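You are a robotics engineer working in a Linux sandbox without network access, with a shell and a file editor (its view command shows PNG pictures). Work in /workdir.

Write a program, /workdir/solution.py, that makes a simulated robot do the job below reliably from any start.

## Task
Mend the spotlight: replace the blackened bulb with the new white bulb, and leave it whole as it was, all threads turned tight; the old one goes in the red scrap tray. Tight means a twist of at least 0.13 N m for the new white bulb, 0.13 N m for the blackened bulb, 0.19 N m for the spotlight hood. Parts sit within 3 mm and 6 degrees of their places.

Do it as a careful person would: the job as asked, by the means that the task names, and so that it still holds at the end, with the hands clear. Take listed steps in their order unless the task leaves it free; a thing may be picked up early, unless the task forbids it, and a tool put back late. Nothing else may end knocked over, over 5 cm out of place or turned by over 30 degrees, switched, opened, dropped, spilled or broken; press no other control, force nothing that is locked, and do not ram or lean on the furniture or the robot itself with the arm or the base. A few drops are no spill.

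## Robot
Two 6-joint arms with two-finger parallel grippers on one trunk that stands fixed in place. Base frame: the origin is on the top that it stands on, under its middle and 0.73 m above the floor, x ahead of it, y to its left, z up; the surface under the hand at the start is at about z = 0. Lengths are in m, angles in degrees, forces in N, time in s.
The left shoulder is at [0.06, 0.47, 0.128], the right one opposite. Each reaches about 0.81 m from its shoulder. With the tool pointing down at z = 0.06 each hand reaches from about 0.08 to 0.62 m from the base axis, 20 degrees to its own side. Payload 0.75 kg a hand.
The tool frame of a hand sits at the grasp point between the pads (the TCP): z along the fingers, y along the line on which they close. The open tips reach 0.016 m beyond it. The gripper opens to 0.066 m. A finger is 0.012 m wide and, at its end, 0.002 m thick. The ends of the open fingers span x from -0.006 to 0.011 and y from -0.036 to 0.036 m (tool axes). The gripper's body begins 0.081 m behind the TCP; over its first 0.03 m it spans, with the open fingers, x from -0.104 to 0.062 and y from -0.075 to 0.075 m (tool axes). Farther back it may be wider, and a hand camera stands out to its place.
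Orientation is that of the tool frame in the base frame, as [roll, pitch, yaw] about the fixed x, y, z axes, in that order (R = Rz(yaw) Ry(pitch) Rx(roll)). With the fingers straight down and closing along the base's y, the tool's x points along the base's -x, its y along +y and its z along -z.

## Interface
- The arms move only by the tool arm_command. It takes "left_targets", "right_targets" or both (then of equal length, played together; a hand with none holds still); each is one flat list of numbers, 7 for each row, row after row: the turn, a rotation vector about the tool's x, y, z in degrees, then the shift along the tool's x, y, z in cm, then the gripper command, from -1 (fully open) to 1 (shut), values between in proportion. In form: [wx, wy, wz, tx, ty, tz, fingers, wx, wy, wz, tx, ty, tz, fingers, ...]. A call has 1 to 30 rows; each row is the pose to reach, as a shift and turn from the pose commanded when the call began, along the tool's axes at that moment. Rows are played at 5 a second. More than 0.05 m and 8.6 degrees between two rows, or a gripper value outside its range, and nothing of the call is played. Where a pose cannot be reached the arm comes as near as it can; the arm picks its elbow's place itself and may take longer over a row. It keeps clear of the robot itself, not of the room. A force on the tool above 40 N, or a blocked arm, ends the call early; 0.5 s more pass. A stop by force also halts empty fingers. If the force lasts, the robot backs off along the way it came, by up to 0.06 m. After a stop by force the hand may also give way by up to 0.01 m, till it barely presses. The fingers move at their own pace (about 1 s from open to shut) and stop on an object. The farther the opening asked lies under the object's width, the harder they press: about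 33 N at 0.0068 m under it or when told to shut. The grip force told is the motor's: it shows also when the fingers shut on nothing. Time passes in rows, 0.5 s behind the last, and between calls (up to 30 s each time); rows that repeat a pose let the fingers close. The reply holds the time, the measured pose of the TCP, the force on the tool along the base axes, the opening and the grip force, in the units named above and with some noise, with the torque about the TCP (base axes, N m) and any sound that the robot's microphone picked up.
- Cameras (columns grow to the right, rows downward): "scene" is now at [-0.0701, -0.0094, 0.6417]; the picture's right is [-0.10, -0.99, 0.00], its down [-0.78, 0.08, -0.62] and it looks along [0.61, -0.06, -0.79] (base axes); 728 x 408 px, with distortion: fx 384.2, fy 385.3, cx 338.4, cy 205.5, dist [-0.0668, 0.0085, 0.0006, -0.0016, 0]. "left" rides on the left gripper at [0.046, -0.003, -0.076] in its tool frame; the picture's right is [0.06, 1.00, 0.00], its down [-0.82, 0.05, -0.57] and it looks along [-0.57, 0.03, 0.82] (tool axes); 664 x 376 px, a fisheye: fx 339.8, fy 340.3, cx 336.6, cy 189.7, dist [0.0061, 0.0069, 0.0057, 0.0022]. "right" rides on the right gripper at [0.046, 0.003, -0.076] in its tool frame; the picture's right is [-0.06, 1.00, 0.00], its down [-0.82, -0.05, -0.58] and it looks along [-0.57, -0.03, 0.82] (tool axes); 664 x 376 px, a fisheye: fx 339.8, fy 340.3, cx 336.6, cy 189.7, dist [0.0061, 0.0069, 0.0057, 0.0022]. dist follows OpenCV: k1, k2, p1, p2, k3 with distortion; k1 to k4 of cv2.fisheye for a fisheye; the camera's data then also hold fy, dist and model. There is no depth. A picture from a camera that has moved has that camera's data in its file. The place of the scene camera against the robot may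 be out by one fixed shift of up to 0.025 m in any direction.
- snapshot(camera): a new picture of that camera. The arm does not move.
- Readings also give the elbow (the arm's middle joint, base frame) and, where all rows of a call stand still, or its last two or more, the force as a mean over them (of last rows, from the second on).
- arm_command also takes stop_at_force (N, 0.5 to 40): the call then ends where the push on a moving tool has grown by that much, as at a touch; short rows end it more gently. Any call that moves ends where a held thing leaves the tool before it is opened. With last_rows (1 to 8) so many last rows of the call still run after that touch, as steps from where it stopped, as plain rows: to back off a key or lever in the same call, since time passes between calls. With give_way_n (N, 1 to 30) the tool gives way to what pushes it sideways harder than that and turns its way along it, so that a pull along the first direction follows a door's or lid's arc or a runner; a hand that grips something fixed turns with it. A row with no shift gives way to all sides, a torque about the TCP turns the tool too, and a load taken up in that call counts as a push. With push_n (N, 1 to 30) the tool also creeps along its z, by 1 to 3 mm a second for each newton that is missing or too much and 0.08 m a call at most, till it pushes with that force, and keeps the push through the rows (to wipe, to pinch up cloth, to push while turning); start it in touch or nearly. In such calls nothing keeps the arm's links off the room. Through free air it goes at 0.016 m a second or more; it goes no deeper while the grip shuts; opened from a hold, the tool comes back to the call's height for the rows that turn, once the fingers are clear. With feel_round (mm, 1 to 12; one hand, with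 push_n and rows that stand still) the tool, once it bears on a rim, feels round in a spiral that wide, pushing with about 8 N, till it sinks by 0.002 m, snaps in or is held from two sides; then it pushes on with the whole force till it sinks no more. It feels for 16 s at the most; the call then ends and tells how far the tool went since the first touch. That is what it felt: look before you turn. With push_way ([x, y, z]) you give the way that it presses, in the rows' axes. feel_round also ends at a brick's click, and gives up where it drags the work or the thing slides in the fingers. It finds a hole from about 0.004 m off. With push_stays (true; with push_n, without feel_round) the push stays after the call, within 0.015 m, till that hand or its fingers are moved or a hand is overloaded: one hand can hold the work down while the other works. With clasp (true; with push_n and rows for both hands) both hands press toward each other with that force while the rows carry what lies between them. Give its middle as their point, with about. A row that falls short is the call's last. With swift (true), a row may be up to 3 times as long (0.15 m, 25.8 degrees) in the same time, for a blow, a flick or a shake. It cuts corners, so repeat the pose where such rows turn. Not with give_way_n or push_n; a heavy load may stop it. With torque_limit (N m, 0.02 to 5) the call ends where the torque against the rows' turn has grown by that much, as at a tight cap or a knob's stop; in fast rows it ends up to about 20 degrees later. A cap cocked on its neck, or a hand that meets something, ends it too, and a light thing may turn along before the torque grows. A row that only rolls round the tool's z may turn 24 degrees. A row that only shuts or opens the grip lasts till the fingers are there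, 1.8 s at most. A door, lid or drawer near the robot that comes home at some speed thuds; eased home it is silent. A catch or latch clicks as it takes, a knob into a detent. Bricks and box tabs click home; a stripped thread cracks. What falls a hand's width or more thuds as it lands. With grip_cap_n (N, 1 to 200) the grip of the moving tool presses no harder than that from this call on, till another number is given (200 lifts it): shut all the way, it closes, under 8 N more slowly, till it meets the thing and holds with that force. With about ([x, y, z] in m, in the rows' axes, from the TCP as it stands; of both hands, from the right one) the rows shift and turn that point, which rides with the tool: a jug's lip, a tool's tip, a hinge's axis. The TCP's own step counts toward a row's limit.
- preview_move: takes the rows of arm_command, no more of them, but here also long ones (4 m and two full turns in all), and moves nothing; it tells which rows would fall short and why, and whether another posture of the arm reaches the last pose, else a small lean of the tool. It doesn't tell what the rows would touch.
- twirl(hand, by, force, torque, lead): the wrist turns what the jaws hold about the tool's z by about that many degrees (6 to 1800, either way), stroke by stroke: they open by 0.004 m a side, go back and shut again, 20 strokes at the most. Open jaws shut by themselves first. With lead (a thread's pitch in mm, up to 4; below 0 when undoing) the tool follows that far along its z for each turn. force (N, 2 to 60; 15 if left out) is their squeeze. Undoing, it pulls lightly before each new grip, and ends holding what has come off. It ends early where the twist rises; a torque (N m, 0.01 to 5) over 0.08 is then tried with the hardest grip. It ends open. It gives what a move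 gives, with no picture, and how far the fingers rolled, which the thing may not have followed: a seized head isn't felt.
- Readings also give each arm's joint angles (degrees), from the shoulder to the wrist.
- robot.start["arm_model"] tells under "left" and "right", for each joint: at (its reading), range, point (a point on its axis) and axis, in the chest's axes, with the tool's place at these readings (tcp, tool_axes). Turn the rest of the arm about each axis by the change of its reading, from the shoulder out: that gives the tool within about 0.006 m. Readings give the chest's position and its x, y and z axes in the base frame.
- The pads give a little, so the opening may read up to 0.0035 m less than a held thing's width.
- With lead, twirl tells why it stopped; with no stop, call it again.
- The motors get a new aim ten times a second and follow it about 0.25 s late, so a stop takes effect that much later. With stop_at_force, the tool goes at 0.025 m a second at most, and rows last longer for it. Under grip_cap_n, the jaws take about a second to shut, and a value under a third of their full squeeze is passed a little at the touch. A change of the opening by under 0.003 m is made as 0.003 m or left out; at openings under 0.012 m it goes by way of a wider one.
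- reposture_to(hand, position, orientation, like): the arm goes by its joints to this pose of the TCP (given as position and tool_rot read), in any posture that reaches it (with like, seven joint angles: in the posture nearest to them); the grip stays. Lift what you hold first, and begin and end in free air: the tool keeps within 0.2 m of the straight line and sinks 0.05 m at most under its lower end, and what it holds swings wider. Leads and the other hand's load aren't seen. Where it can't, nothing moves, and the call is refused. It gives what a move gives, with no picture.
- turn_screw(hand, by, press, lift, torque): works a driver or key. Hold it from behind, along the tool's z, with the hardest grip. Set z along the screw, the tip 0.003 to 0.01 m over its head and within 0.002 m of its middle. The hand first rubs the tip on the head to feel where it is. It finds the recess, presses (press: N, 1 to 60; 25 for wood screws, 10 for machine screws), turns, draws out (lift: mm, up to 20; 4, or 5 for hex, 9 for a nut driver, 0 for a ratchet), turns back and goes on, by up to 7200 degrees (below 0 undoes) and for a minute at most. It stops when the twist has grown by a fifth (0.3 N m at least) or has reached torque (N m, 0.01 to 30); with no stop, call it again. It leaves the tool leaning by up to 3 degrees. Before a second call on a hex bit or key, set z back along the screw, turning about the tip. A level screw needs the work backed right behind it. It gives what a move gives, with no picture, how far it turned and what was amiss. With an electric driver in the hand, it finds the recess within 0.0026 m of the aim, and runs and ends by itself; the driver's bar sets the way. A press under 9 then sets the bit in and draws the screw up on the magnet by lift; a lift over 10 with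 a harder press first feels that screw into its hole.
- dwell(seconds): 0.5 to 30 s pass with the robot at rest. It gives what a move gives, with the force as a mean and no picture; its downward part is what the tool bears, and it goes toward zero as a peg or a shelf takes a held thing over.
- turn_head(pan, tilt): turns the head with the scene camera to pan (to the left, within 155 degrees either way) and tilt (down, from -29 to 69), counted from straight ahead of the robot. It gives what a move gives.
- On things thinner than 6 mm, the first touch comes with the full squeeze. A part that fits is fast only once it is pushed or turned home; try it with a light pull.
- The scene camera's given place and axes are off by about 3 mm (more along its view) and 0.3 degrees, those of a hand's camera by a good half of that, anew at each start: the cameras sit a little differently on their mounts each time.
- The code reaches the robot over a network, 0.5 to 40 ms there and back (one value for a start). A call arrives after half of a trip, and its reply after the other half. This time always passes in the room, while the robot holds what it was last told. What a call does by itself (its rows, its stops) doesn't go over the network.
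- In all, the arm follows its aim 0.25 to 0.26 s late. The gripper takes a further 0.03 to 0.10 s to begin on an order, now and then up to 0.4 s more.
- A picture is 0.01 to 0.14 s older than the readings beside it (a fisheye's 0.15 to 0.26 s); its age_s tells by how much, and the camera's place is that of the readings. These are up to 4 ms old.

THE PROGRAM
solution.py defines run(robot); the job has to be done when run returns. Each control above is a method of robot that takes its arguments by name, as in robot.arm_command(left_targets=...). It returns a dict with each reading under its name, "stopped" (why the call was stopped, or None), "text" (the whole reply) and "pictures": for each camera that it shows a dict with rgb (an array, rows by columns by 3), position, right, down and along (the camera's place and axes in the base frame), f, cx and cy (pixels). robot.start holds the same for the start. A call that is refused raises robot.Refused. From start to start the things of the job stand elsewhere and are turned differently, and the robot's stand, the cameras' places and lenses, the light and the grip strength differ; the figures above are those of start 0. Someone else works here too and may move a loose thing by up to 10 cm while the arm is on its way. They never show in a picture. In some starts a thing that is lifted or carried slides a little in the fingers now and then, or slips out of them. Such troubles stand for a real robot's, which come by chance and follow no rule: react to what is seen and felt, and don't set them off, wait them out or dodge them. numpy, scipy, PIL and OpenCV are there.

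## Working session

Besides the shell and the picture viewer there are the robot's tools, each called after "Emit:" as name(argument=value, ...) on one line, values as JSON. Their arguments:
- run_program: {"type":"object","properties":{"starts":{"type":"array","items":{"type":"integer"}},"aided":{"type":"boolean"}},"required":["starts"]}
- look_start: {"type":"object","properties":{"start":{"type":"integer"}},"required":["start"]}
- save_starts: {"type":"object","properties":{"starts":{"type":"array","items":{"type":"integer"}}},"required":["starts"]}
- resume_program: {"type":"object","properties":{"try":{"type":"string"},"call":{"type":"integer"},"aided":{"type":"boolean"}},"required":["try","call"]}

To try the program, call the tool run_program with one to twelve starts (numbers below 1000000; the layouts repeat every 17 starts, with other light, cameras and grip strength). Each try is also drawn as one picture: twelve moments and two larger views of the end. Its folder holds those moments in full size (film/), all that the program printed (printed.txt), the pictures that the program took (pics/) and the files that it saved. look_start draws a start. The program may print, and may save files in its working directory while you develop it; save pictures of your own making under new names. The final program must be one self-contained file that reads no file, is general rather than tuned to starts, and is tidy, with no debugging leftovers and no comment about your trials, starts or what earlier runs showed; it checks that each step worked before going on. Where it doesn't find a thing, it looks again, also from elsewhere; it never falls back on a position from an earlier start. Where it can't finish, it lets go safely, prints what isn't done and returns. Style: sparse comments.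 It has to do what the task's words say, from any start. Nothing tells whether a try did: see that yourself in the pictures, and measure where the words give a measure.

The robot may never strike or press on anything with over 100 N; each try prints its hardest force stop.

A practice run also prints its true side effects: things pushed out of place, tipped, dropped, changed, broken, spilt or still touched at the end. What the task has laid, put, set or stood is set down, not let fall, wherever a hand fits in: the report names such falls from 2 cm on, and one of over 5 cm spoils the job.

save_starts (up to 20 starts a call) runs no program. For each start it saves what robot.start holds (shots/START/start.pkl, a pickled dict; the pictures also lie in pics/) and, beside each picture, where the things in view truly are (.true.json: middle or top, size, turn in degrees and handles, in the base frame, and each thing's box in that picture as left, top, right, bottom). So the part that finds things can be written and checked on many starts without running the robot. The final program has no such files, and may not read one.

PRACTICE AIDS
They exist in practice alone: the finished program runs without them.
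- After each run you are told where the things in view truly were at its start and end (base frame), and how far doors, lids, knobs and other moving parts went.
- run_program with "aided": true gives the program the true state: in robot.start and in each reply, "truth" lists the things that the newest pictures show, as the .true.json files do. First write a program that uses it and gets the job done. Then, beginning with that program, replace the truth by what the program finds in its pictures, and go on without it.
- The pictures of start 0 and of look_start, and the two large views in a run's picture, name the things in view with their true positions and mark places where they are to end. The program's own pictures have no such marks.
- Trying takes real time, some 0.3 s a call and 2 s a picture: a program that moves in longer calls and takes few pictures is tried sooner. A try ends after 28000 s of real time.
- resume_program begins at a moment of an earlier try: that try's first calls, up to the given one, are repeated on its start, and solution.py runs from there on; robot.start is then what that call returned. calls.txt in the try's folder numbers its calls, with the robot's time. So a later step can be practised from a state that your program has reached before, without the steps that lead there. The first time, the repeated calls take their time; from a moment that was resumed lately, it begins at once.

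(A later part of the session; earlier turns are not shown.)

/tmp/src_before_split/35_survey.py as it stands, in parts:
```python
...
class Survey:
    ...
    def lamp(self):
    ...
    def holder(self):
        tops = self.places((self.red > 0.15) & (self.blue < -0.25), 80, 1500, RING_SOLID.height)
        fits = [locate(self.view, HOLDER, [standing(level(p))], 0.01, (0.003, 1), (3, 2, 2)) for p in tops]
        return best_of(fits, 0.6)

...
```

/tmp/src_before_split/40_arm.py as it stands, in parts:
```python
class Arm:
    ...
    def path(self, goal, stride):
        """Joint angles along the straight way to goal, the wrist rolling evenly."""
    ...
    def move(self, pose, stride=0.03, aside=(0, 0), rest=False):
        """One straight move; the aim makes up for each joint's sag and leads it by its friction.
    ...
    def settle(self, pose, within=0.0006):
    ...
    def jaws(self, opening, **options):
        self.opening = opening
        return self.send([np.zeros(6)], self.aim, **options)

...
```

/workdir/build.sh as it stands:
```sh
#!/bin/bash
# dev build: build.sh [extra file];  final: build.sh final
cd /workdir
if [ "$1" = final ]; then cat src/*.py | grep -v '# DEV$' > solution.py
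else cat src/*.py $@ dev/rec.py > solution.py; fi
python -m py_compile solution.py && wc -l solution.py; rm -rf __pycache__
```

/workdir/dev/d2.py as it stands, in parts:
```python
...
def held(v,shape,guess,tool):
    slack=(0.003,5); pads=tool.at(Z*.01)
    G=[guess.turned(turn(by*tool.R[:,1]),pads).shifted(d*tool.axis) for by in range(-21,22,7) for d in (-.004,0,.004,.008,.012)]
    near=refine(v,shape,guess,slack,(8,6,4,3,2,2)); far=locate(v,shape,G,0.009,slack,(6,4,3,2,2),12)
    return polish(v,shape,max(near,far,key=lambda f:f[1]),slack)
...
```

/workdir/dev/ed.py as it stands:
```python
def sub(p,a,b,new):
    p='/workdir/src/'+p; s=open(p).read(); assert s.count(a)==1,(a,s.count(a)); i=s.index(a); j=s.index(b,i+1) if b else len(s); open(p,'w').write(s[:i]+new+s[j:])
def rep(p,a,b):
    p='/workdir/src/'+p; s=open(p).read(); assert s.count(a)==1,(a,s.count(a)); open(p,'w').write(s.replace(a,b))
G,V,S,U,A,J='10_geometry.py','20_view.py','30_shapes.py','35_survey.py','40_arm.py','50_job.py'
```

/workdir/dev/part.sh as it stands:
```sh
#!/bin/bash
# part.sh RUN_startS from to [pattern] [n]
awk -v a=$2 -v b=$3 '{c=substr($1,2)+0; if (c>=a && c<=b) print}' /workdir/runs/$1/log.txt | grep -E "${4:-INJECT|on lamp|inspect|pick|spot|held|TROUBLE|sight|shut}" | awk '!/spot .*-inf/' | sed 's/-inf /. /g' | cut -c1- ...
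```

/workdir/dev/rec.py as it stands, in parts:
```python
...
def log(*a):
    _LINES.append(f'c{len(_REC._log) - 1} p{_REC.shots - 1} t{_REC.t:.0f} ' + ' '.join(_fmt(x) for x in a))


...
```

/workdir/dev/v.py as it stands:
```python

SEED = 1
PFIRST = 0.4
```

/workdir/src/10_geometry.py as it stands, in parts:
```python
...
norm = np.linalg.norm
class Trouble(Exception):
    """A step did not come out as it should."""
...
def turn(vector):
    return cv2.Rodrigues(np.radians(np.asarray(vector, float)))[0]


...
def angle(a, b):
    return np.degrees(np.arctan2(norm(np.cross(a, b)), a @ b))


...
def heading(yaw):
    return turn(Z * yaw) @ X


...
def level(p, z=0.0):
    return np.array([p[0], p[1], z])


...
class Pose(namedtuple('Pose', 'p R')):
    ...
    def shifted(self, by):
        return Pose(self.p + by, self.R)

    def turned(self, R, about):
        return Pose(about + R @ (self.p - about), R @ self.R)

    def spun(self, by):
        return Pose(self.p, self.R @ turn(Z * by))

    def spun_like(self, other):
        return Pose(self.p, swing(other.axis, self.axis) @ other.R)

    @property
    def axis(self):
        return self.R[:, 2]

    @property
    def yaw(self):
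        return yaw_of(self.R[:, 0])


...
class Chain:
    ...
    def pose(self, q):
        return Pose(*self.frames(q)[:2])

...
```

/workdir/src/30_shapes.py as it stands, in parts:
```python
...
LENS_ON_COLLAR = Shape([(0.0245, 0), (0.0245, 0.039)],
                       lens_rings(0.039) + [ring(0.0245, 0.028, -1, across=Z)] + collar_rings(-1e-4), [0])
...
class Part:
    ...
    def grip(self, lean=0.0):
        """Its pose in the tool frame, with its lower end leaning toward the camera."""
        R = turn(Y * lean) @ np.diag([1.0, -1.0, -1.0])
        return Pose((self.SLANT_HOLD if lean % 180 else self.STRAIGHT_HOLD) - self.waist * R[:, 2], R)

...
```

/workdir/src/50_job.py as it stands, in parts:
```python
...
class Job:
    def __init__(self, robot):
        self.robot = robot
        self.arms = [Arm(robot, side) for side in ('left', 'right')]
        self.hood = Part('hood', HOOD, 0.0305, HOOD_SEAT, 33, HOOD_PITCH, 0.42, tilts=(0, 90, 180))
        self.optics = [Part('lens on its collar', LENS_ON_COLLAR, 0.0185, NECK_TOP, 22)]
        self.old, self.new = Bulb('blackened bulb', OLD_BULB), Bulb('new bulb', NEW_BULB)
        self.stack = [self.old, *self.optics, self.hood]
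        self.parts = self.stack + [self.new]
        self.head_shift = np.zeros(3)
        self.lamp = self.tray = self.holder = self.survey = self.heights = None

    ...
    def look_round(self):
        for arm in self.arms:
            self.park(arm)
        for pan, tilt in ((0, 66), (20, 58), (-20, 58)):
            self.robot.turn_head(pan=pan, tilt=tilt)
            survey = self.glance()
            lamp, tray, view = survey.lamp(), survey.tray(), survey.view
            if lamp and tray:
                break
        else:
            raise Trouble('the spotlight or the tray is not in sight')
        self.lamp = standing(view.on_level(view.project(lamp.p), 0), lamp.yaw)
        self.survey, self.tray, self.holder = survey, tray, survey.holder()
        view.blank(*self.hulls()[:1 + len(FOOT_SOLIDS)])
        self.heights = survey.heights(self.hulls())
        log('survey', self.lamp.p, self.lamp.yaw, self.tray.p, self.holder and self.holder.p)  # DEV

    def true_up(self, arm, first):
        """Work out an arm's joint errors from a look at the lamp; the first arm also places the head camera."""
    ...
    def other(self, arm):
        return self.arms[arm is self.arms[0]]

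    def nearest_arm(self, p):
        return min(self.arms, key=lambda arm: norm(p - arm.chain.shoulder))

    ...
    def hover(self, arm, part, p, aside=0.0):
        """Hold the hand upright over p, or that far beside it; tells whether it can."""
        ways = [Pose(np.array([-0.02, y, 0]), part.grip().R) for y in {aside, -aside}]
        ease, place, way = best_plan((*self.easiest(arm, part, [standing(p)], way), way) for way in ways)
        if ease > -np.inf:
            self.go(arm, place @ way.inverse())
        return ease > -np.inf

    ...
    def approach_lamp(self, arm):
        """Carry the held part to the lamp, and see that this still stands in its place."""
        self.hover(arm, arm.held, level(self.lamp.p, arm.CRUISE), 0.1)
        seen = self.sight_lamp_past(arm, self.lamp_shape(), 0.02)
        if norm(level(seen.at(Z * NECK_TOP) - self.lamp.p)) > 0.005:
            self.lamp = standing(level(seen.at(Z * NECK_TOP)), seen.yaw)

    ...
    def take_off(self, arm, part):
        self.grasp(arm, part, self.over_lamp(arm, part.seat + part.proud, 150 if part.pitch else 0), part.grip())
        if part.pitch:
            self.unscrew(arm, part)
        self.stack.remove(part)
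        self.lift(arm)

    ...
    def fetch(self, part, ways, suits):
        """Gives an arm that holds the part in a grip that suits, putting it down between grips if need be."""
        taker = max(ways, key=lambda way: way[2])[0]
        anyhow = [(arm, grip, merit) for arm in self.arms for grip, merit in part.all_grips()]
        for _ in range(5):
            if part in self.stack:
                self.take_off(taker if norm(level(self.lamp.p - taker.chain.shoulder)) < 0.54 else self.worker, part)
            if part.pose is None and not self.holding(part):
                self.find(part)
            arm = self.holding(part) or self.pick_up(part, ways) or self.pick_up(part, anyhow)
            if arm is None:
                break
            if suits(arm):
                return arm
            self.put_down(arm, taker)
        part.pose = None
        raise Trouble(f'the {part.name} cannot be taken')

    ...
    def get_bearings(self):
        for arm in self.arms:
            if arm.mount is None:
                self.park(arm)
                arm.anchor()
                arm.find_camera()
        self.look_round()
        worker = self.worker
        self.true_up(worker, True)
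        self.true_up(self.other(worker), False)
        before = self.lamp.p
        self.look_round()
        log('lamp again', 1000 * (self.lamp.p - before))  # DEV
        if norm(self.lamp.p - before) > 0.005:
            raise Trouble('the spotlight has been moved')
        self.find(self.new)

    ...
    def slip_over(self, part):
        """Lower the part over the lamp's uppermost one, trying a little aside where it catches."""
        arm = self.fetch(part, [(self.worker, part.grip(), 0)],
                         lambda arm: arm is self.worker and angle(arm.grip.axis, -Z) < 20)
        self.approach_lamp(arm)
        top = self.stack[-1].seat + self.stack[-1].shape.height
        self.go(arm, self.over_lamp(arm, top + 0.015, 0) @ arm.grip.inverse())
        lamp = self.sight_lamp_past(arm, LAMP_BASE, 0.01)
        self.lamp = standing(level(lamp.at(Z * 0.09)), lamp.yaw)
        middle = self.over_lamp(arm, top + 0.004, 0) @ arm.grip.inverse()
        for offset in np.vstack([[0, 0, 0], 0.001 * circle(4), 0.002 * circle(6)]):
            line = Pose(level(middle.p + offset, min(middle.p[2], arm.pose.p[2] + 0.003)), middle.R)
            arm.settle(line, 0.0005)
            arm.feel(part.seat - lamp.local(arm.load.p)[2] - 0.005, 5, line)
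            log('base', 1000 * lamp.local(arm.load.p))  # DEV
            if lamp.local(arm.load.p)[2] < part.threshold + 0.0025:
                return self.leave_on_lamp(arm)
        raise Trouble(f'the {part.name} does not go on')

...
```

Emit:
run_program(starts=[69,72,74,75,77,78], aided=true)

```text
start 69: the program ran to its end; ended at 778 s after 583 calls; force stops 0; side effects: none; picture: runs/038_start69/film.png
truly, at the start (base frame, m): swivel spotlight middle [0.165, -0.058, 0.034], turned -90.0 degrees; frosted lens middle [0.12, -0.058, 0.099], turned -90.0 degrees; new white bulb middle [0.215, -0.256, 0.018], turned -43.0 degrees; spotlight hood middle [0.12, -0.058, 0.086], turned -90.0 degrees; dud tray top [0.287, 0.208, 0.004], turned -95.0 degrees; leaflet middle [0.56, 0.023, 0.133], turned -106.0 degrees; red scrap tray middle [0.287, 0.208, 0.015], turned -95.0 degrees; bulb board middle [0.271, -0.258, 0.015], turned -74.0 degrees
truly, at the end (base frame, m): swivel spotlight middle [0.164, -0.059, 0.034], turned -89.0 degrees; reflector collar middle [0.119, -0.058, 0.082], turned -89.0 degrees; frosted lens middle [0.119, -0.058, 0.099], turned -89.0 degrees; spotlight hood middle [0.119, -0.059, 0.086], turned -137.0 degrees; blackened bulb middle [0.283, 0.227, 0.019], turned -65.0 degrees; dud tray top [0.287, 0.208, 0.004], turned -95.0 degrees; yellow napkin middle [0.287, 0.592, 0.023], its own corners [[0.274, 0.602, 0.007], [0.323, 0.527, 0.005], [0.292, 0.556, 0.046], [0.3, 0.644, 0.005]], 15% lying open; white linen tub middle [0.3, 0.595, 0.015], turned -90.0 degrees; bulb board middle [0.271, -0.258, 0.015], turned -74.0 degrees; red scrap tray middle [0.287, 0.208, 0.015], turned -95.0 degrees
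Trying to screw the hood on: drop

start 72: the program ran to its end; ended at 529 s after 374 calls; force stops 0; side effects: none; picture: runs/038_start72/film.png
truly, at the start (base frame, m): swivel spotlight middle [0.16, 0.169, 0.034], turned -112.0 degrees; frosted lens middle [0.118, 0.186, 0.099], turned -112.0 degrees; new white bulb middle [0.289, -0.043, 0.023], turned 82.0 degrees; spotlight hood middle [0.118, 0.186, 0.086], turned -112.0 degrees; dud tray top [0.272, 0.414, 0.004], turned -72.0 degrees; red scrap tray middle [0.272, 0.414, 0.015], turned -72.0 degrees; leaflet middle [0.523, 0.055, 0.133], turned -96.0 degrees
truly, at the end (base frame, m): swivel spotlight middle [0.16, 0.17, 0.034], turned -112.0 degrees; reflector collar middle [0.352, 0.26, 0.014], turned -93.0 degrees; frosted lens middle [0.351, 0.26, 0.031], turned -94.0 degrees; new white bulb middle [0.283, -0.469, 0.015], turned 147.0 degrees; spotlight hood middle [0.323, 0.086, 0.026], turned 53.0 degrees; blackened bulb middle [0.269, 0.415, 0.019], turned -88.0 degrees; dud tray top [0.272, 0.414, 0.004], turned -72.0 degrees; red scrap tray middle [0.272, 0.414, 0.015], turned -72.0 degrees; yellow napkin middle [0.287, 0.792, 0.023], its own corners [[0.274, 0.802, 0.007], [0.323, 0.727, 0.005], [0.292, 0.756, 0.046], [0.3, 0.844, 0.005]], 15% lying open; white linen tub middle [0.3, 0.795, 0.015], turned -90.0 degrees
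Trying to take off the hood: drop
Trying to screw the new bulb in: the spotlight is not where it was
Trying to screw the new bulb in: the spotlight is not where it was
Trying to screw the new bulb in: the spotlight is not where it was
Trying to screw the new bulb in: the spotlight is not where it was
Trying to screw the new bulb in: the spotlight is not where it was
Trying to screw the new bulb in: the spotlight is not where it was
Not done: screw the new bulb in, put the collar and lens back, screw the hood on, clear the hands

start 74: the program ran to its end; ended at 944 s after 692 calls; force stops 0; side effects: none; picture: runs/038_start74/film.png
truly, at the start (base frame, m): swivel spotlight middle [0.302, -0.016, 0.034], turned -95.0 degrees; frosted lens middle [0.257, -0.012, 0.099], turned -95.0 degrees; new white bulb middle [0.173, -0.197, 0.018], turned 19.0 degrees; spotlight hood middle [0.257, -0.012, 0.086], turned -95.0 degrees; dud tray top [0.25, 0.246, 0.004], turned -110.0 degrees; red scrap tray middle [0.25, 0.246, 0.015], turned -110.0 degrees; bulb board middle [0.225, -0.187, 0.015], turned -99.0 degrees; leaflet middle [0.529, 0.015, 0.133], turned -89.0 degrees
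truly, at the end (base frame, m): swivel spotlight middle [0.301, -0.016, 0.034], turned -95.0 degrees; frosted lens middle [0.256, -0.012, 0.099], turned -73.0 degrees; spotlight hood middle [0.257, -0.011, 0.086], turned -172.0 degrees; blackened bulb middle [0.261, 0.284, 0.019], turned -112.0 degrees; dud tray top [0.25, 0.246, 0.004], turned -110.0 degrees; yellow napkin middle [0.237, 0.642, 0.023], its own corners [[0.224, 0.652, 0.007], [0.273, 0.577, 0.005], [0.242, 0.606, 0.046], [0.25, 0.694, 0.005]], 15% lying open; white linen tub middle [0.25, 0.645, 0.015], turned -90.0 degrees; red scrap tray middle [0.25, 0.246, 0.015], turned -110.0 degrees; bulb board middle [0.225, -0.187, 0.015], turned -99.0 degrees
Trying to take off the hood: drop
Trying to take off the hood: the hood is not where it was put
Trying to take off the lens and collar: there is no room to put the lens on its collar down
Trying to put the collar and lens back: there is no room to put the lens on its collar down

start 75: the program ran to its end; ended at 649 s after 498 calls; force stops 0; side effects: none; picture: runs/038_start75/film.png
truly, at the start (base frame, m): swivel spotlight middle [0.157, 0.077, 0.034], turned -89.0 degrees; frosted lens middle [0.112, 0.076, 0.099], turned -89.0 degrees; new white bulb middle [0.285, -0.097, 0.023], turned 48.0 degrees; spotlight hood middle [0.112, 0.076, 0.086], turned -89.0 degrees; dud tray top [0.277, 0.296, 0.004], turned -81.0 degrees; red scrap tray middle [0.277, 0.296, 0.015], turned -81.0 degrees; bulb board middle [0.278, -0.136, 0.015], turned -108.0 degrees
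truly, at the end (base frame, m): swivel spotlight middle [0.156, 0.078, 0.034], turned -89.0 degrees; frosted lens middle [0.111, 0.078, 0.099], turned -87.0 degrees; spotlight hood middle [0.111, 0.077, 0.086], turned 21.0 degrees; blackened bulb middle [0.271, 0.298, 0.019], turned -54.0 degrees; dud tray top [0.277, 0.296, 0.004], turned -81.0 degrees; red scrap tray middle [0.277, 0.296, 0.015], turned -81.0 degrees; yellow napkin middle [0.287, 0.692, 0.023], its own corners [[0.274, 0.702, 0.007], [0.323, 0.627, 0.005], [0.292, 0.656, 0.046], [0.3, 0.744, 0.005]], 15% lying open; white linen tub middle [0.3, 0.695, 0.015], turned -90.0 degrees; bulb board middle [0.278, -0.136, 0.015], turned -108.0 degrees
Trying to take off the hood: drop

start 77: the program ran to its end; ended at 1163 s after 822 calls; force stops 0; side effects: none; picture: runs/038_start77/film.png
truly, at the start (base frame, m): swivel spotlight middle [0.262, 0.09, 0.034], turned -89.0 degrees; frosted lens middle [0.217, 0.089, 0.099], turned -89.0 degrees; new white bulb middle [0.082, -0.048, 0.015], turned 164.0 degrees; spotlight hood middle [0.217, 0.089, 0.086], turned -89.0 degrees; dud tray top [0.162, 0.277, 0.004], turned -113.0 degrees; red scrap tray middle [0.162, 0.277, 0.015], turned -113.0 degrees; leaflet middle [0.496, 0.076, 0.133], turned -91.0 degrees
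truly, at the end (base frame, m): swivel spotlight middle [0.26, 0.092, 0.034], turned -90.0 degrees; reflector collar middle [0.216, 0.092, 0.082], turned -82.0 degrees; frosted lens middle [0.216, 0.092, 0.099], turned -83.0 degrees; spotlight hood middle [0.377, 0.152, 0.033], turned -164.0 degrees; blackened bulb middle [0.14, 0.299, 0.019], turned -47.0 degrees; dud tray top [0.162, 0.277, 0.004], turned -113.0 degrees; yellow napkin middle [0.187, 0.692, 0.023], its own corners [[0.174, 0.702, 0.007], [0.223, 0.627, 0.005], [0.192, 0.656, 0.046], [0.2, 0.744, 0.005]], 15% lying open; red scrap tray middle [0.162, 0.277, 0.015], turned -113.0 degrees; white linen tub middle [0.2, 0.695, 0.015], turned -90.0 degrees
Trying to screw the hood on: drop
Trying to screw the hood on: the hood is not in sight
Trying to screw the hood on: the hood is not in sight
Trying to screw the hood on: the hood is not in sight
Trying to screw the hood on: the hood is not in sight
Trying to screw the hood on: the hood is not in sight
Not done: screw the hood on, clear the hands

start 78: the program ran to its end; ended at 820 s after 635 calls; force stops 0; side effects: none; picture: runs/038_start78/film.png
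truly, at the start (base frame, m): swivel spotlight middle [0.321, -0.035, 0.034], turned -93.0 degrees; frosted lens middle [0.276, -0.032, 0.099], turned -93.0 degrees; new white bulb middle [0.215, -0.262, 0.018], turned 46.0 degrees; spotlight hood middle [0.276, -0.032, 0.086], turned -93.0 degrees; dud tray top [0.291, 0.182, 0.004], turned -121.0 degrees; bulb board middle [0.254, -0.228, 0.015], turned -60.0 degrees; red scrap tray middle [0.291, 0.182, 0.015], turned -121.0 degrees; leaflet middle [0.565, 0.008, 0.133], turned -96.0 degrees
truly, at the end (base frame, m): swivel spotlight middle [0.318, -0.037, 0.034], turned -92.0 degrees; frosted lens middle [0.274, -0.036, 0.099], turned -92.0 degrees; new white bulb middle [0.273, -0.036, 0.058], turned 107.0 degrees; spotlight hood middle [0.273, -0.036, 0.086], turned 162.0 degrees; blackened bulb middle [0.289, 0.19, 0.019], turned -28.0 degrees; dud tray top [0.292, 0.183, 0.004], turned -121.0 degrees; yellow napkin middle [0.287, 0.592, 0.023], its own corners [[0.274, 0.602, 0.007], [0.323, 0.527, 0.005], [0.292, 0.556, 0.046], [0.3, 0.644, 0.005]], 15% lying open; white linen tub middle [0.3, 0.595, 0.015], turned -90.0 degrees; bulb board middle [0.255, -0.227, 0.015], turned -60.0 degrees; red scrap tray middle [0.292, 0.183, 0.015], turned -121.0 degrees
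Trying to screw the hood on: drop
Trying to screw the hood on: the right arm was stopped: stopped in row 4 (right hand): the held thing left the tool; the commanded pose is now the measured one
```

```bash
cd /workdir; dev/part.sh 038_start72 200 330 'pick|held|lamp|tip|TROUBLE|shut|inspect' 40
```

```text
c203 p26 t283 lamp+ blackened bulb 0.7351 6.75 [121.5 183.4  89.1] -22.76 0.08103
c204 p26 t284 shut blackened bulb 0.0374 [0.5 0.6 1. ] [-0.096  0.144  0.729]
c218 p28 t316 held blackened bulb 0.7453 [-1.4 -0.1  1.4] 1.096 0.7453 0.7603
c234 p29 t333 pick new bulb right 48 [. . . . . . 1.514 1.629 1.709 1.432]
c246 p31 t351 shut new bulb 0.0371 [ 2.3  2.5 -1. ] [ 0.043 -0.36   0.801]
c250 p32 t356 held new bulb 0.7905 [-0.269  0.001  0.742] 0.3004 0.7905 0.7964
c250 p32 t356 lamp 0 [137.8 167.3  68. ] [118.8 183.6   0. ] 0
c250 p32 t356 TROUBLE screw the new bulb in the spotlight is not where it was mount:1485 stand_bulb:1424 approach_lamp:1142 sight_lamp_past:
c259 p34 t372 held new bulb 0.691 [-0.277 -0.151  0.049] 0.4046 0.691 0.6992
c259 p34 t372 lamp 0 [ 98.8 163.5  68. ] [118.8 183.5   0. ] 0
c259 p34 t372 TROUBLE screw the new bulb in the spotlight is not where it was mount:1485 stand_bulb:1424 approach_lamp:1142 sight_lamp_past:
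c268 p36 t387 held new bulb 0.5425 [0.529 0.05  0.675] 1.278 0.5425 0.5492
c283 p37 t402 inspect new bulb 0.6181 [ 0.272 -0.469  0.01 ] 0.4787 72.93
c283 p37 t402 pick new bulb right 42 [. . . . . . 2.746 2.81 2.391 2.031]
c293 p39 t417 shut new bulb 0.0374 [-1.  -0.8 -1. ] [ 0.841 -0.097 -0.807]
c297 p40 t422 held new bulb 0.6277 [ 0.902 -0.437 -0.699] 0.3818 0.6277 0.6308
c297 p40 t422 lamp 0 [ 98.8 163.5  68. ] [118.8 183.5   0. ] 0
c297 p40 t422 TROUBLE screw the new bulb in the spotlight is not where it was mount:1485 stand_bulb:1424 approach_lamp:1142 sight_lamp_past:
c305 p42 t435 held new bulb 0.719 [ 0.445  0.108 -0.769] 0.2504 0.719 0.7192
c305 p42 t435 lamp 0 [ 98.8 163.6  68. ] [118.8 183.6   0. ] 0
c305 p42 t435 TROUBLE screw the new bulb in the spotlight is not where it was mount:1485 stand_bulb:1424 approach_lamp:1142 sight_lamp_past:
c314 p44 t449 held new bulb 0.6344 [ 0.004  0.055 -0.022] 0.01523 0.6344 0.6364
c328 p45 t464 inspect new bulb 0.6069 [ 0.271 -0.47   0.01 ] 0.01616 73.07
c328 p45 t464 pick new bulb right 42 [. . . . . . 2.502 2.797 2.375 2.011]
```

```bash
cd /workdir/dev; python fits.py 038_start72:32 038_start72:34 cols=2 scale=1; cd ..; dev/part.sh 038_start77 380 900 'INJECT|on lamp|inspect|TROUBLE' 30;  dev/part.sh 038_start74 0 900 'INJECT|on lamp|inspect|TROUBLE|pick|held' 40;
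```

```text
c409 p43 t549 INJECT drop False [0.316 0.258 0.126] 27.73
c412 p43 t553 TROUBLE screw the hood on drop mount:1485 slip_over:1493 fetch:1357 pick_up:1322 _losing_lift:1601
c424 p45 t571 on lamp [hood] [0.8381 0.5054 0.2588]
c428 p46 t576 inspect hood 0.2981 [0.315 0.055 0.025] 0.3441 89.05
c433 p47 t581 inspect hood 0.3729 [0.328 0.052 0.029] -0.3131 65.46
c438 p48 t588 inspect hood 0.3316 [0.296 0.109 0.034] 46.77 0.3476
c443 p49 t594 inspect hood 0.4286 [0.291 0.104 0.035] -41.81 162.9
c452 p51 t622 inspect hood 0.2633 [0.281 0.029 0.021] -91.84 84.25
c457 p52 t628 inspect hood 0.3885 [0.321 0.029 0.024] -90.97 87.12
c462 p53 t633 inspect hood 0.2809 [0.258 0.036 0.04 ] 89.69 110.4
c467 p54 t638 inspect hood 0.3195 [0.261 0.026 0.035] -90.44 74.54
c472 p55 t644 inspect hood 0.2222 [0.287 0.11  0.021] 139 91.09
c477 p56 t649 inspect hood 0.3586 [0.259 0.164 0.034] 89.61 93.77
c482 p57 t656 inspect hood 0.3169 [0.212 0.061 0.036] -106.3 98.82
c487 p58 t663 inspect hood 0.3975 [0.2   0.047 0.025] -0.5051 88.83
c492 p59 t669 inspect hood 0.3453 [0.181 0.05  0.028] 179.9 81.25
c497 p60 t675 inspect hood 0.3437 [0.198 0.028 0.041] -90.4 72.63
c497 p60 t675 TROUBLE screw the hood on the hood is not in sight mount:1485 slip_over:1493 fetch:1356 find:1082
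c508 p62 t695 on lamp [hood] [0.8248 0.4989 0.2896]
c512 p63 t701 inspect hood 0.2922 [0.297 0.105 0.023] -66.62 163.2
c517 p64 t707 inspect hood 0.4211 [0.29  0.104 0.035] -44.61 165.3
c526 p66 t735 inspect hood 0.3021 [0.282 0.031 0.02 ] -91.14 90.64
c531 p67 t740 inspect hood 0.3976 [0.321 0.029 0.025] -92.43 85.21
c536 p68 t748 inspect hood 0.2946 [0.212 0.059 0.037] -106.5 97.46
c541 p69 t754 inspect hood 0.3903 [0.188 0.043 0.014] 179.3 90.94
c546 p70 t760 inspect hood 0.2027 [ 0.265 -0.01   0.037] 0.4865 88.13
c551 p71 t765 inspect hood 0.2962 [0.279 0.026 0.033] -90.45 74.1
c556 p72 t772 inspect hood 0.3061 [0.192 0.049 0.036] 2.088 82.76
c561 p73 t778 inspect hood 0.3828 [0.2   0.048 0.022] -0.836 89.31
c566 p74 t785 inspect hood 0.3316 [0.184 0.052 0.032] 178.6 87.08
c28 p6 t44 inspect new bulb 0.6121 [ 0.175 -0.18   0.023] -161.3 82.61
c102 p11 t142 INJECT drop True [ 0.26  -0.003  0.171] 8.42
c105 p11 t147 TROUBLE take off the hood drop set_aside:1389 fetch:1354 take_off:1262 _losing_lift:1601
c117 p13 t169 on lamp [hood] [0.7999 0.4759 0.3208]
c121 p14 t176 inspect hood 0.7735 [0.217 0.117 0.018] -159 179.9
c121 p14 t176 pick hood left 0 [-inf]
c121 p14 t176 pick hood left -142 [. . . . . . . -3.697 -4.271 -3.474 -3.413 -4.25 . . . . . . . . . -4.204 . . -3.849 . . -inf]
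c151 p17 t215 held hood 0.7689 [-1.3  0.2  2.5] 2.452 0.7689 0.7973
c166 p18 t234 inspect hood 0.1008 [0.096 0.211 0.03 ] -106.8 88.16
c171 p19 t239 inspect hood 0.1195 [0.102 0.21  0.029] -106.7 91.79
c171 p19 t239 TROUBLE take off the hood the hood is not where it was put set_aside:1389 put_down:1346
c182 p21 t260 on lamp [hood] [0.8156 0.481 0.2945]
c186 p22 t267 inspect hood 0.746 [0.129 0.263 0.01 ] -57.1 179.8
c186 p22 t267 pick hood left 0 [-inf]
c186 p22 t267 pick hood left -135 [. . . . . . . -3.293 -3.41 -3.281 -3.294 -4.009 . . . . . . . . . . -5.24 . . . . -inf]
c211 p25 t307 held hood 0.841 [-0.8  0.1 -1.4] 0.4208 0.841 0.8482
c226 p26 t326 inspect hood 0.7336 [0.101 0.152 0.023] 178.3 89.75
c242 p28 t344 TROUBLE take off the lens and collar there is no room to put the lens on its collar down set_aside:1389 put_down:1342 resting_
c253 p30 t361 held lens on its collar 0.6238 [-0.708  0.207 -0.315] 0.787 0.6238 0.6281
c269 p31 t377 inspect lens on its collar 0.768 [0.291 0.46  0.025] 156.4 0.9013
c329 p38 t475 held blackened bulb 0.7467 [-3.7 -0.5  2.1] 3.457 0.7467 0.7801
c343 p39 t490 pick new bulb right 48 [. . . . . . 1.008 1.863 1.961 1.639]
c369 p42 t531 held new bulb 0.7238 [-0.181 -0.052  0.367] 0.0935 0.7238 0.7267
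c375 p43 t541 held new bulb 0.7001 [-0.431 -0.054  0.566] 0.3409 0.7001 0.7028
c378 p44 t544 held new bulb 0.6929 [ 0.321  0.103 -0.472] 0.2635 0.6929 0.6969
c472 p50 t662 pick lens on its collar right 0 [-inf]
c472 p50 t662 pick lens on its collar left 0 [1.984 -0.5757 -0.6588 -0.6905 0.046 . . . . . . . . . . . . . . . . . . . . . . -inf]
c492 p52 t688 TROUBLE put the collar and lens back there is no room to put the lens on its collar down mount:1485 slip_over:1493 fetch:1362 
c501 p54 t701 held lens on its collar 0.7791 [-2.   0.2 -1.3] 1.624 0.7791 0.7833
c506 p55 t707 held lens on its collar 0.7468 [ 0.221  0.032 -0.11 ] 0.2414 0.7468 0.7591
c530 p56 t734 pick hood right 0 [-inf]
c530 p56 t734 pick hood left 52 [. . -1.008 0.296 0.2662 -2.071 -1.979 -3.201 -3.563 -4.105 . . -4.068 -4.542 . . . . . -3.898 -3.889 . -4.9
c559 p59 t780 held hood 0.7512 [ 1.   0.3 -1.9] 0.5312 0.7512 0.7625
c574 p60 t805 inspect hood 0.8103 [ 0.111 -0.115  0.036] 61.96 0.2156
c574 p60 t805 pick hood right 0 [1.995]
c589 p63 t825 held hood 0.7213 [-0.362  0.012  0.324] 0.689 0.7213 0.7303
c593 p64 t830 held hood 0.7342 [ 0.092 -0.143 -0.034] 0.2717 0.7342 0.7374
```

View /workdir/pics/a.png

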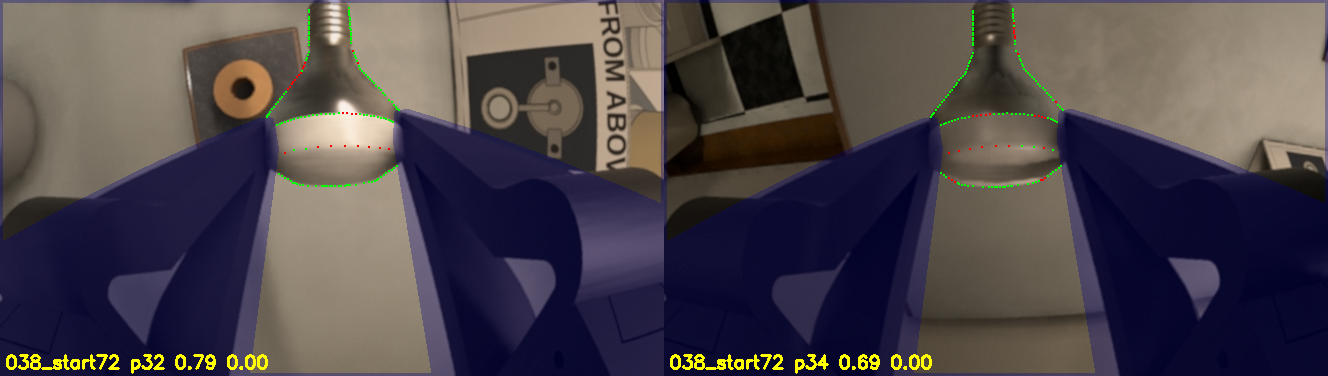

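```bash
cd /workdir; cat src/35_survey.py; ls runs/038_start77/pics | sed -n 45,56p; cat dev/replay.py
```

```text
CELL = 0.005
GRID = np.stack(np.meshgrid(np.arange(-0.1, 0.7, CELL), np.arange(-0.8, 0.8, CELL), 0.0, indexing='ij'), -1)[:, :, 0]
IN_REACH = (np.abs(GRID[..., 0] - 0.265) < 0.295) & (np.abs(GRID[..., 1]) < 0.6) & (norm(GRID, axis=-1) > 0.04)


def depth_in(region):
    return CELL * ndimage.distance_transform_edt(region)


def in_grid(values, points):
    index = np.clip(np.round((points[..., :2] - GRID[0, 0, :2]) / CELL), 0, np.array(values.shape) - 1).astype(int)
    return values[index[..., 0], index[..., 1]]


def blobs(mask, least, most):
    count, labels, stats, _ = cv2.connectedComponentsWithStats(mask.astype(np.uint8))
    return [np.argwhere(labels == i)[:, ::-1] for i in range(1, count) if least <= stats[i, cv2.CC_STAT_AREA] <= most]


def best_of(fits, least):
    pose, score = max(fits, key=lambda fit: fit[1], default=(None, 0))
    log('best_of', sorted(np.round([f[1] for f in fits], 2))[::-1][:3])  # DEV
    return pose if score > least else None


class Survey:
    """The table as the head camera shows it."""

    def __init__(self, view):
        self.view = view
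        colour = np.log(cv2.GaussianBlur(np.float32(view.rgb), (0, 0), 1.5) + 4)
        middle = GRID[(np.abs(GRID[..., 0] - 0.25) < 0.17) & (np.abs(GRID[..., 1]) < 0.35)]
        colour -= np.median(sample(colour, view.project(middle)), 0)
        even = np.hypot(*np.gradient(colour.mean(2))) < 0.018
        plain = ndimage.binary_opening(even & (np.ptp(colour, axis=2) < 0.25) & (colour.mean(2) > -0.9), iterations=3)
        labels = ndimage.label(plain)[0]
        self.bare = plain & (np.bincount(labels.ravel()) > 6000)[labels] & (view.clear > 0)
        share = np.float32(self.bare)[..., None] + 1e-4
        colour -= cv2.GaussianBlur(colour * share, (0, 0), 30) / cv2.GaussianBlur(share, (0, 0), 30)[..., None]
        self.light = colour.mean(2)
        self.red, self.blue = colour[..., 0] - colour[..., 1], colour[..., 2] - colour[..., 1]
        self.scarlet = (self.red > 0.5) & (self.blue > -0.25)

    def on_table(self, mask):
        return sample(np.float32(mask), self.view.project(GRID))

    def places(self, mask, least, most, z=0.025):
        found = [self.view.on_level(blob.mean(0), z) for blob in blobs(mask, least, most)]
        return [p for p in found if in_grid(IN_REACH, p)]

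    def lamp(self):
        bluish = (self.blue - self.red > 0.08) & (np.abs(self.light + 0.6) < 0.5) & (self.view.clear > 0)
        beyond_post = GRID[..., 0] > 0.05
        share = cv2.GaussianBlur(self.on_table(bluish) * beyond_post, (0, 0), 0.045 / CELL)
        peaks = (share == ndimage.maximum_filter(share, 9)) & (share > 0.1)
        fits = []
        for middle in GRID[peaks][np.argsort(-share[peaks])[:3]]:
            guesses = [standing(middle, yaw) for yaw in range(0, 360, 6)]
            fits.append(locate(self.view, LAMP_BASE, guesses, 0.06, (0.03, 1), count=12))
        return best_of(fits, 0.65)

    def tray(self):
        found = blobs(self.scarlet, 300, np.inf)
        if not found:
            return None
        middle, sides, yaw = cv2.minAreaRect(np.float32(self.view.on_level(max(found, key=len), 0.015)[:, :2]))
        log('tray', np.round(sides, 3))  # DEV
        return standing(level(middle), yaw + 90 * (sides[1] > sides[0])) if min(sides) > 0.1 else None

    def holder(self):
        tops = self.places((self.red > 0.15) & (self.blue < -0.25), 80, 1500, RING_SOLID.height)
        fits = [locate(self.view, HOLDER, [standing(level(p))], 0.01, (0.003, 1), (3, 2, 2)) for p in tops]
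        return best_of(fits, 0.6)

    def unknown(self, hulls):
        """Where the table is neither bare nor under one of the known things, whose hulls are given."""
        return self.on_table(~self.bare & ~self.view.covered(hulls, 6)) > 0.5

    def heights(self, hulls):
        """How high the large unknown things may stand."""
        unknown = self.unknown(hulls)
        return 3 * depth_in(unknown & (depth_in(depth_in(unknown) < 0.06) < 0.075))

    def strays(self, hulls, heights):
        """Places of small unknown things."""
        depth = cv2.GaussianBlur(depth_in(self.unknown(hulls) & (heights == 0)), (0, 0), 1)
        bright = ndimage.binary_opening((np.abs(self.red - self.blue) < 0.25) & (self.light > 0.1))
        found = [*GRID[(depth == ndimage.maximum_filter(depth, 7)) & (depth > 0.016)], *self.places(bright, 30, 1500)]
        return [p for p in found if in_grid(IN_REACH & (heights < 0.06), p)]

    def clutter(self, heights):
        """Places all over whatever is low and not bare table."""
        covered = ndimage.uniform_filter(self.on_table(~self.bare), 8) > 0.3
        return list(GRID[::8, ::8][(covered & IN_REACH & (heights < 0.06))[::8, ::8]])

    def candidates(self, part, places, near):
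        """How a loose part may lie near these places, the likeliest first."""
        fits = [locate(self.view, part.shape, part.likely_poses(p), 0.022, (0.002, 8), (3, 2, 2), 10) for p in places]
        found, waist = [], Z * part.waist
        for pose, score in sorted(fits, key=lambda fit: 0.3 * norm(fit[0].p - near) - fit[1]):
            if score > 0.2 and all(norm(pose.at(waist) - other.at(waist)) > 0.02 for other in found):
                found.append(pose)
                log('candidate', score, pose.at(waist)) if len(found) < 5 else 0  # DEV
        return found

    def tray_moved(self, tray):
        near, at = (self.view.covered([tray.at(Solid(0, 0, 0.07, 0.06, rim, 0.03).hull())]) for rim in (0.1, 0.012))
        log('tray outside', (self.scarlet & near & ~at).sum())  # DEV
        return (self.scarlet & near & ~at).sum() > 150

    def tray_filled(self, tray):
        inside = self.view.covered([tray.at(Solid(0, 0, 0.058, 0.048, 0, 0.002).hull() + 0.022 * Z)], 1)
        log('tray filled', ndimage.binary_opening(inside & ~self.scarlet, iterations=2).sum())  # DEV
        return ndimage.binary_opening(inside & ~self.scarlet, iterations=2).sum() > 50

    def room(self):
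        """The distance from each place on the table to the nearest thing."""
        return depth_in(self.on_table(self.bare) > 0.5)
186_left.json
186_left.png
197_left.json
197_left.png
203_left.json
203_left.png
212_left.json
212_left.png
233_scene.json
233_scene.png
237_left.json
237_left.png
"""job_at(run, call): replays a run's replies through the present code up to a call; gives the Job"""
from lib import *
import lib
class Stop(Exception): pass
class Replay:
    class Refused(Exception): pass
    def __init__(self, run, upto):
        self.d=f'/workdir/runs/{run}'; self.L=load(run); self.i=0; self.upto=upto; self.k=0
        self.fs=sorted([f for f in glob.glob(self.d+'/pics/*.png') if int(os.path.basename(f).split('_')[0])>0],key=lambda f:int(os.path.basename(f).split('_')[0]))
        self.start=self.L[0][2]
    def __getattr__(self,name):
        def call(**kw):
            self.i+=1
            if self.i>self.upto or self.i>=len(self.L): raise Stop()
            n,k,r=self.L[self.i]
            if n!=name: print('diverged at',self.i,n,name); raise Stop()
            r=dict(r)
            if n=='snapshot': r['pictures']={k['camera']:loadpic(self.fs[self.k])}; self.k+=1
            return r
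        return call
VERB=[0]
def _log(*a):
    if VERB[0]: print(*[np.round(x,3) if isinstance(x,(np.ndarray,float,list)) else x for x in a])
lib.log=_log; lib.keep=lib.mark=lambda *a,**k:None; lib.where=lambda e:''
def job_at(run,upto):
    jobs=[]; init=lib.Job.__init__
    def i2(self,robot): init(self,robot); jobs.append(self)
    lib.Job.__init__=i2
    try: lib.run(Replay(run,upto))
    except Stop: pass
    finally: lib.Job.__init__=init
    return jobs[0]
def call_of(run,pat,n=0):
    return int([l for l in open(f'/workdir/runs/{run}/log.txt') if pat in l][n].split()[0][1:])
```

```bash
cd /workdir; python - <<'E'
import sys; sys.path.insert(0,'dev')
from ed import *
rep(J,"""        self.hover(arm, arm.held, level(self.lamp.p, arm.CRUISE), 0.1)
""","""        for aside in (0.1, 0.125, 0.15):
            if self.hover(arm, arm.held, level(self.lamp.p, arm.CRUISE), aside):
                break
""")
E
dev/part.sh 038_start77 412 452 'candidate|survey' 30; cd dev;  python fits.py 038_start77:44 038_start77:48 cols=2 scale=1
```

```text
c421 p44 t565 survey [0.218 0.089 0.   ] -0.2513 [0.165 0.278 0.   ] [ 0.163 -0.088  0.001]
c424 p45 t571 candidate 0.3043 [0.314 0.069 0.03 ]
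c424 p45 t571 candidate 0.2097 [0.284 0.121 0.03 ]
c448 p50 t601 survey [0.218 0.089 0.   ] -0.271 [0.165 0.278 0.   ] [ 0.163 -0.088  0.   ]
c448 p50 t601 candidate 0.592 [0.307 0.038 0.029]
c448 p50 t601 candidate 0.4645 [0.306 0.016 0.029]
c448 p50 t601 candidate 0.4517 [0.277 0.017 0.029]
c448 p50 t601 candidate 0.4104 [0.203 0.088 0.029]
```

View /workdir/pics/a.png

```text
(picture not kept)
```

```bash
cd /workdir; python - <<'E'
import sys; sys.path.insert(0,'dev')
from ed import *
rep(J,"""    @property
    def worker(self):
        return self.nearest_arm(self.lamp.p)
""","""    def reaches_lamp(self, arm):
        return arm is self.worker or norm(level(self.lamp.p - arm.chain.shoulder)) < 0.54
""")
rep(J,"self.survey = self.heights = None","self.survey = self.heights = self.worker = None")
rep(J,"""        self.survey, self.tray, self.holder = survey, tray, survey.holder()
""","""        self.worker = min(self.arms, key=lambda arm: norm(lamp.p - arm.chain.shoulder) - 0.04 * (arm is self.worker))
        self.survey, self.tray, self.holder = survey, tray, survey.holder()
""")
rep(J,"self.take_off(taker if norm(level(self.lamp.p - taker.chain.shoulder)) < 0.54 else self.worker, part)","self.take_off(taker if self.reaches_lamp(taker) else self.worker, part)")
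rep(J,"""        arm = self.fetch(part, [(self.worker, part.grip(), 0)],
                         lambda arm: arm is self.worker and angle(arm.grip.axis, -Z) < 20)
""","""        ways = [(arm, part.grip(), 2 * (arm is self.worker)) for arm in self.arms if self.reaches_lamp(arm)]
        arm = self.fetch(part, ways, lambda arm: self.reaches_lamp(arm) and angle(arm.grip.axis, -Z) < 20)
""")
rep(J,"""        worker = self.worker
        self.true_up(worker, True)
        self.true_up(self.other(worker), False)
""","""        self.true_up(self.worker, True)
        self.true_up(self.other(self.worker), False)
""")
E
dev/part.sh 038_start78 370 900 'INJECT|on lamp|inspect|TROUBLE|pick|held|shut|REPLY' 40
```

```text
c373 p44 t514 held lens on its collar 0.7343 [-0.094  0.107  0.041] 0.2475 0.7343 0.7398
c403 p45 t539 pick hood right 0 [1.989]
c422 p47 t557 shut hood 0.0564 [-0.4  0.9 -0.1] [-0.175 -0.118  0.101]
c425 p47 t564 INJECT drop False [ 0.128 -0.109  0.162] 33.58
c428 p47 t568 TROUBLE screw the hood on drop mount:1485 slip_over:1493 fetch:1357 pick_up:1322 _losing_lift:1601
c438 p49 t587 on lamp [hood] [0.8593 0.5327 0.2563]
c442 p50 t594 inspect hood 0.7764 [ 0.132 -0.094  0.032] 30.96 0.2644
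c442 p50 t594 pick hood right 0 [1.992]
c459 p52 t611 shut hood 0.0568 [-0.2 -0.8  0.4] [ 0.208 -0.22   0.55 ]
c461 p52 t614 REPLY stopped in row 4 (right hand): the held thing left the tool; the commanded pose is now the measured one []
c461 p52 t614 TROUBLE screw the hood on the right arm was stopped: stopped in row 4 (right hand): the held thing left the tool; the commande
c472 p54 t635 on lamp [hood] [0.862 0.5297 0.2872]
c476 p55 t641 inspect hood 0.7443 [ 0.179 -0.128  0.029] -33.99 89.83
c476 p55 t641 pick hood right 0 [-inf]
c476 p55 t641 pick hood right -38 [. . . . . . . . -5.267 . . . . -5.43 . . . . -0.9234 -2.112 -1.99 . -4.312 . . . -4.09 -4.476]
c488 p57 t658 shut hood 0.0564 [ 0.2  0.1 -0.7] [ 1.  -0.2  1.5]
c494 p58 t670 held hood 0.7571 [-0.  -0.2  4.5] 2.461 0.7571 0.7632
c509 p59 t686 inspect hood 0.7608 [ 0.106 -0.241  0.034] 87.31 0.1899
c509 p59 t686 pick hood right 0 [1.986]
c523 p61 t700 shut hood 0.0564 [-0.3  1.4 -1. ] [1.2 0.3 1.3]
c528 p62 t707 held hood 0.7404 [0.415 0.041 0.299] 0.3405 0.7404 0.7492
c532 p63 t712 held hood 0.7086 [ 0.146 -0.025 -0.074] 0.1716 0.7086 0.7133
c580 p65 t753 shut hood 0.0571 [-0.5 -0.1  0.2] [-0.082 -0.176  0.408]
c591 p66 t767 shut hood 0.0568 [-2.1 -4.9 -0.2] [-0.821 -0.326 -0.127]
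c601 p67 t781 shut hood 0.0564 [ 0.9 -0.4 -0.2] [0.153 0.08  0.947]
c612 p68 t796 shut hood 0.0564 [1.3 1.3 0.2] [0.175 0.136 0.148]
c613 p68 t799 REPLY stopped in row 16 (right hand): the torque grew by the amount asked; the commanded pose is now the measured one []
```

```bash
cd /workdir; cat > dev/lensdrop.py <<'E'

# dev: lose the lens-on-collar in one of its lifts, whole or the collar alone
_lift = Job.lift
_HD = {}
def _losing_lift(self, arm):
    if not _HD:
        _HD['rng'] = rng = np.random.default_rng(int(abs(self.robot.start['left_position'][0]) * 1e4) + SEED)
        _HD['n'] = 1 if rng.random() < 0.5 else 2
    rng = _HD['rng']
    if arm.held.shape is LENS_ON_COLLAR:
        _HD['n'] -= 1
        if _HD['n'] == 0:
            over = arm.pose.p[2] > 0.07
            if rng.random() < 0.4:
                log('INJECT lens only', over)
                part, arm.held = arm.held, None
                arm.jaws(0.06); arm.settle(arm.pose.shifted(0.017 * Z)); arm.jaws(0); arm.held = part
                return _lift(self, arm)
            arm.held.pose = None
            z = rng.uniform(0.11, 0.17) if over else rng.uniform(0.05, 0.13)
            arm.move(Pose(level(arm.pose.p, z), arm.pose.R), 0.006)
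            if not over or z > 0.14:
                try:
                    arm.move(arm.pose.turned(turn(heading(rng.uniform(0, 360)) * rng.uniform(3, 12 if over else 20)), arm.pose.p))
                except Trouble:
                    pass
            log('INJECT drop', over, arm.pose.p, angle(arm.pose.axis, -Z))
            arm.jaws(0.066); self.robot.dwell(seconds=1); arm.jaws(0)
            raise Trouble('drop')
    return _lift(self, arm)
Job.lift = _losing_lift
E
./build.sh dev/v.py dev/lensdrop.py
```

```text
1696 solution.py
```

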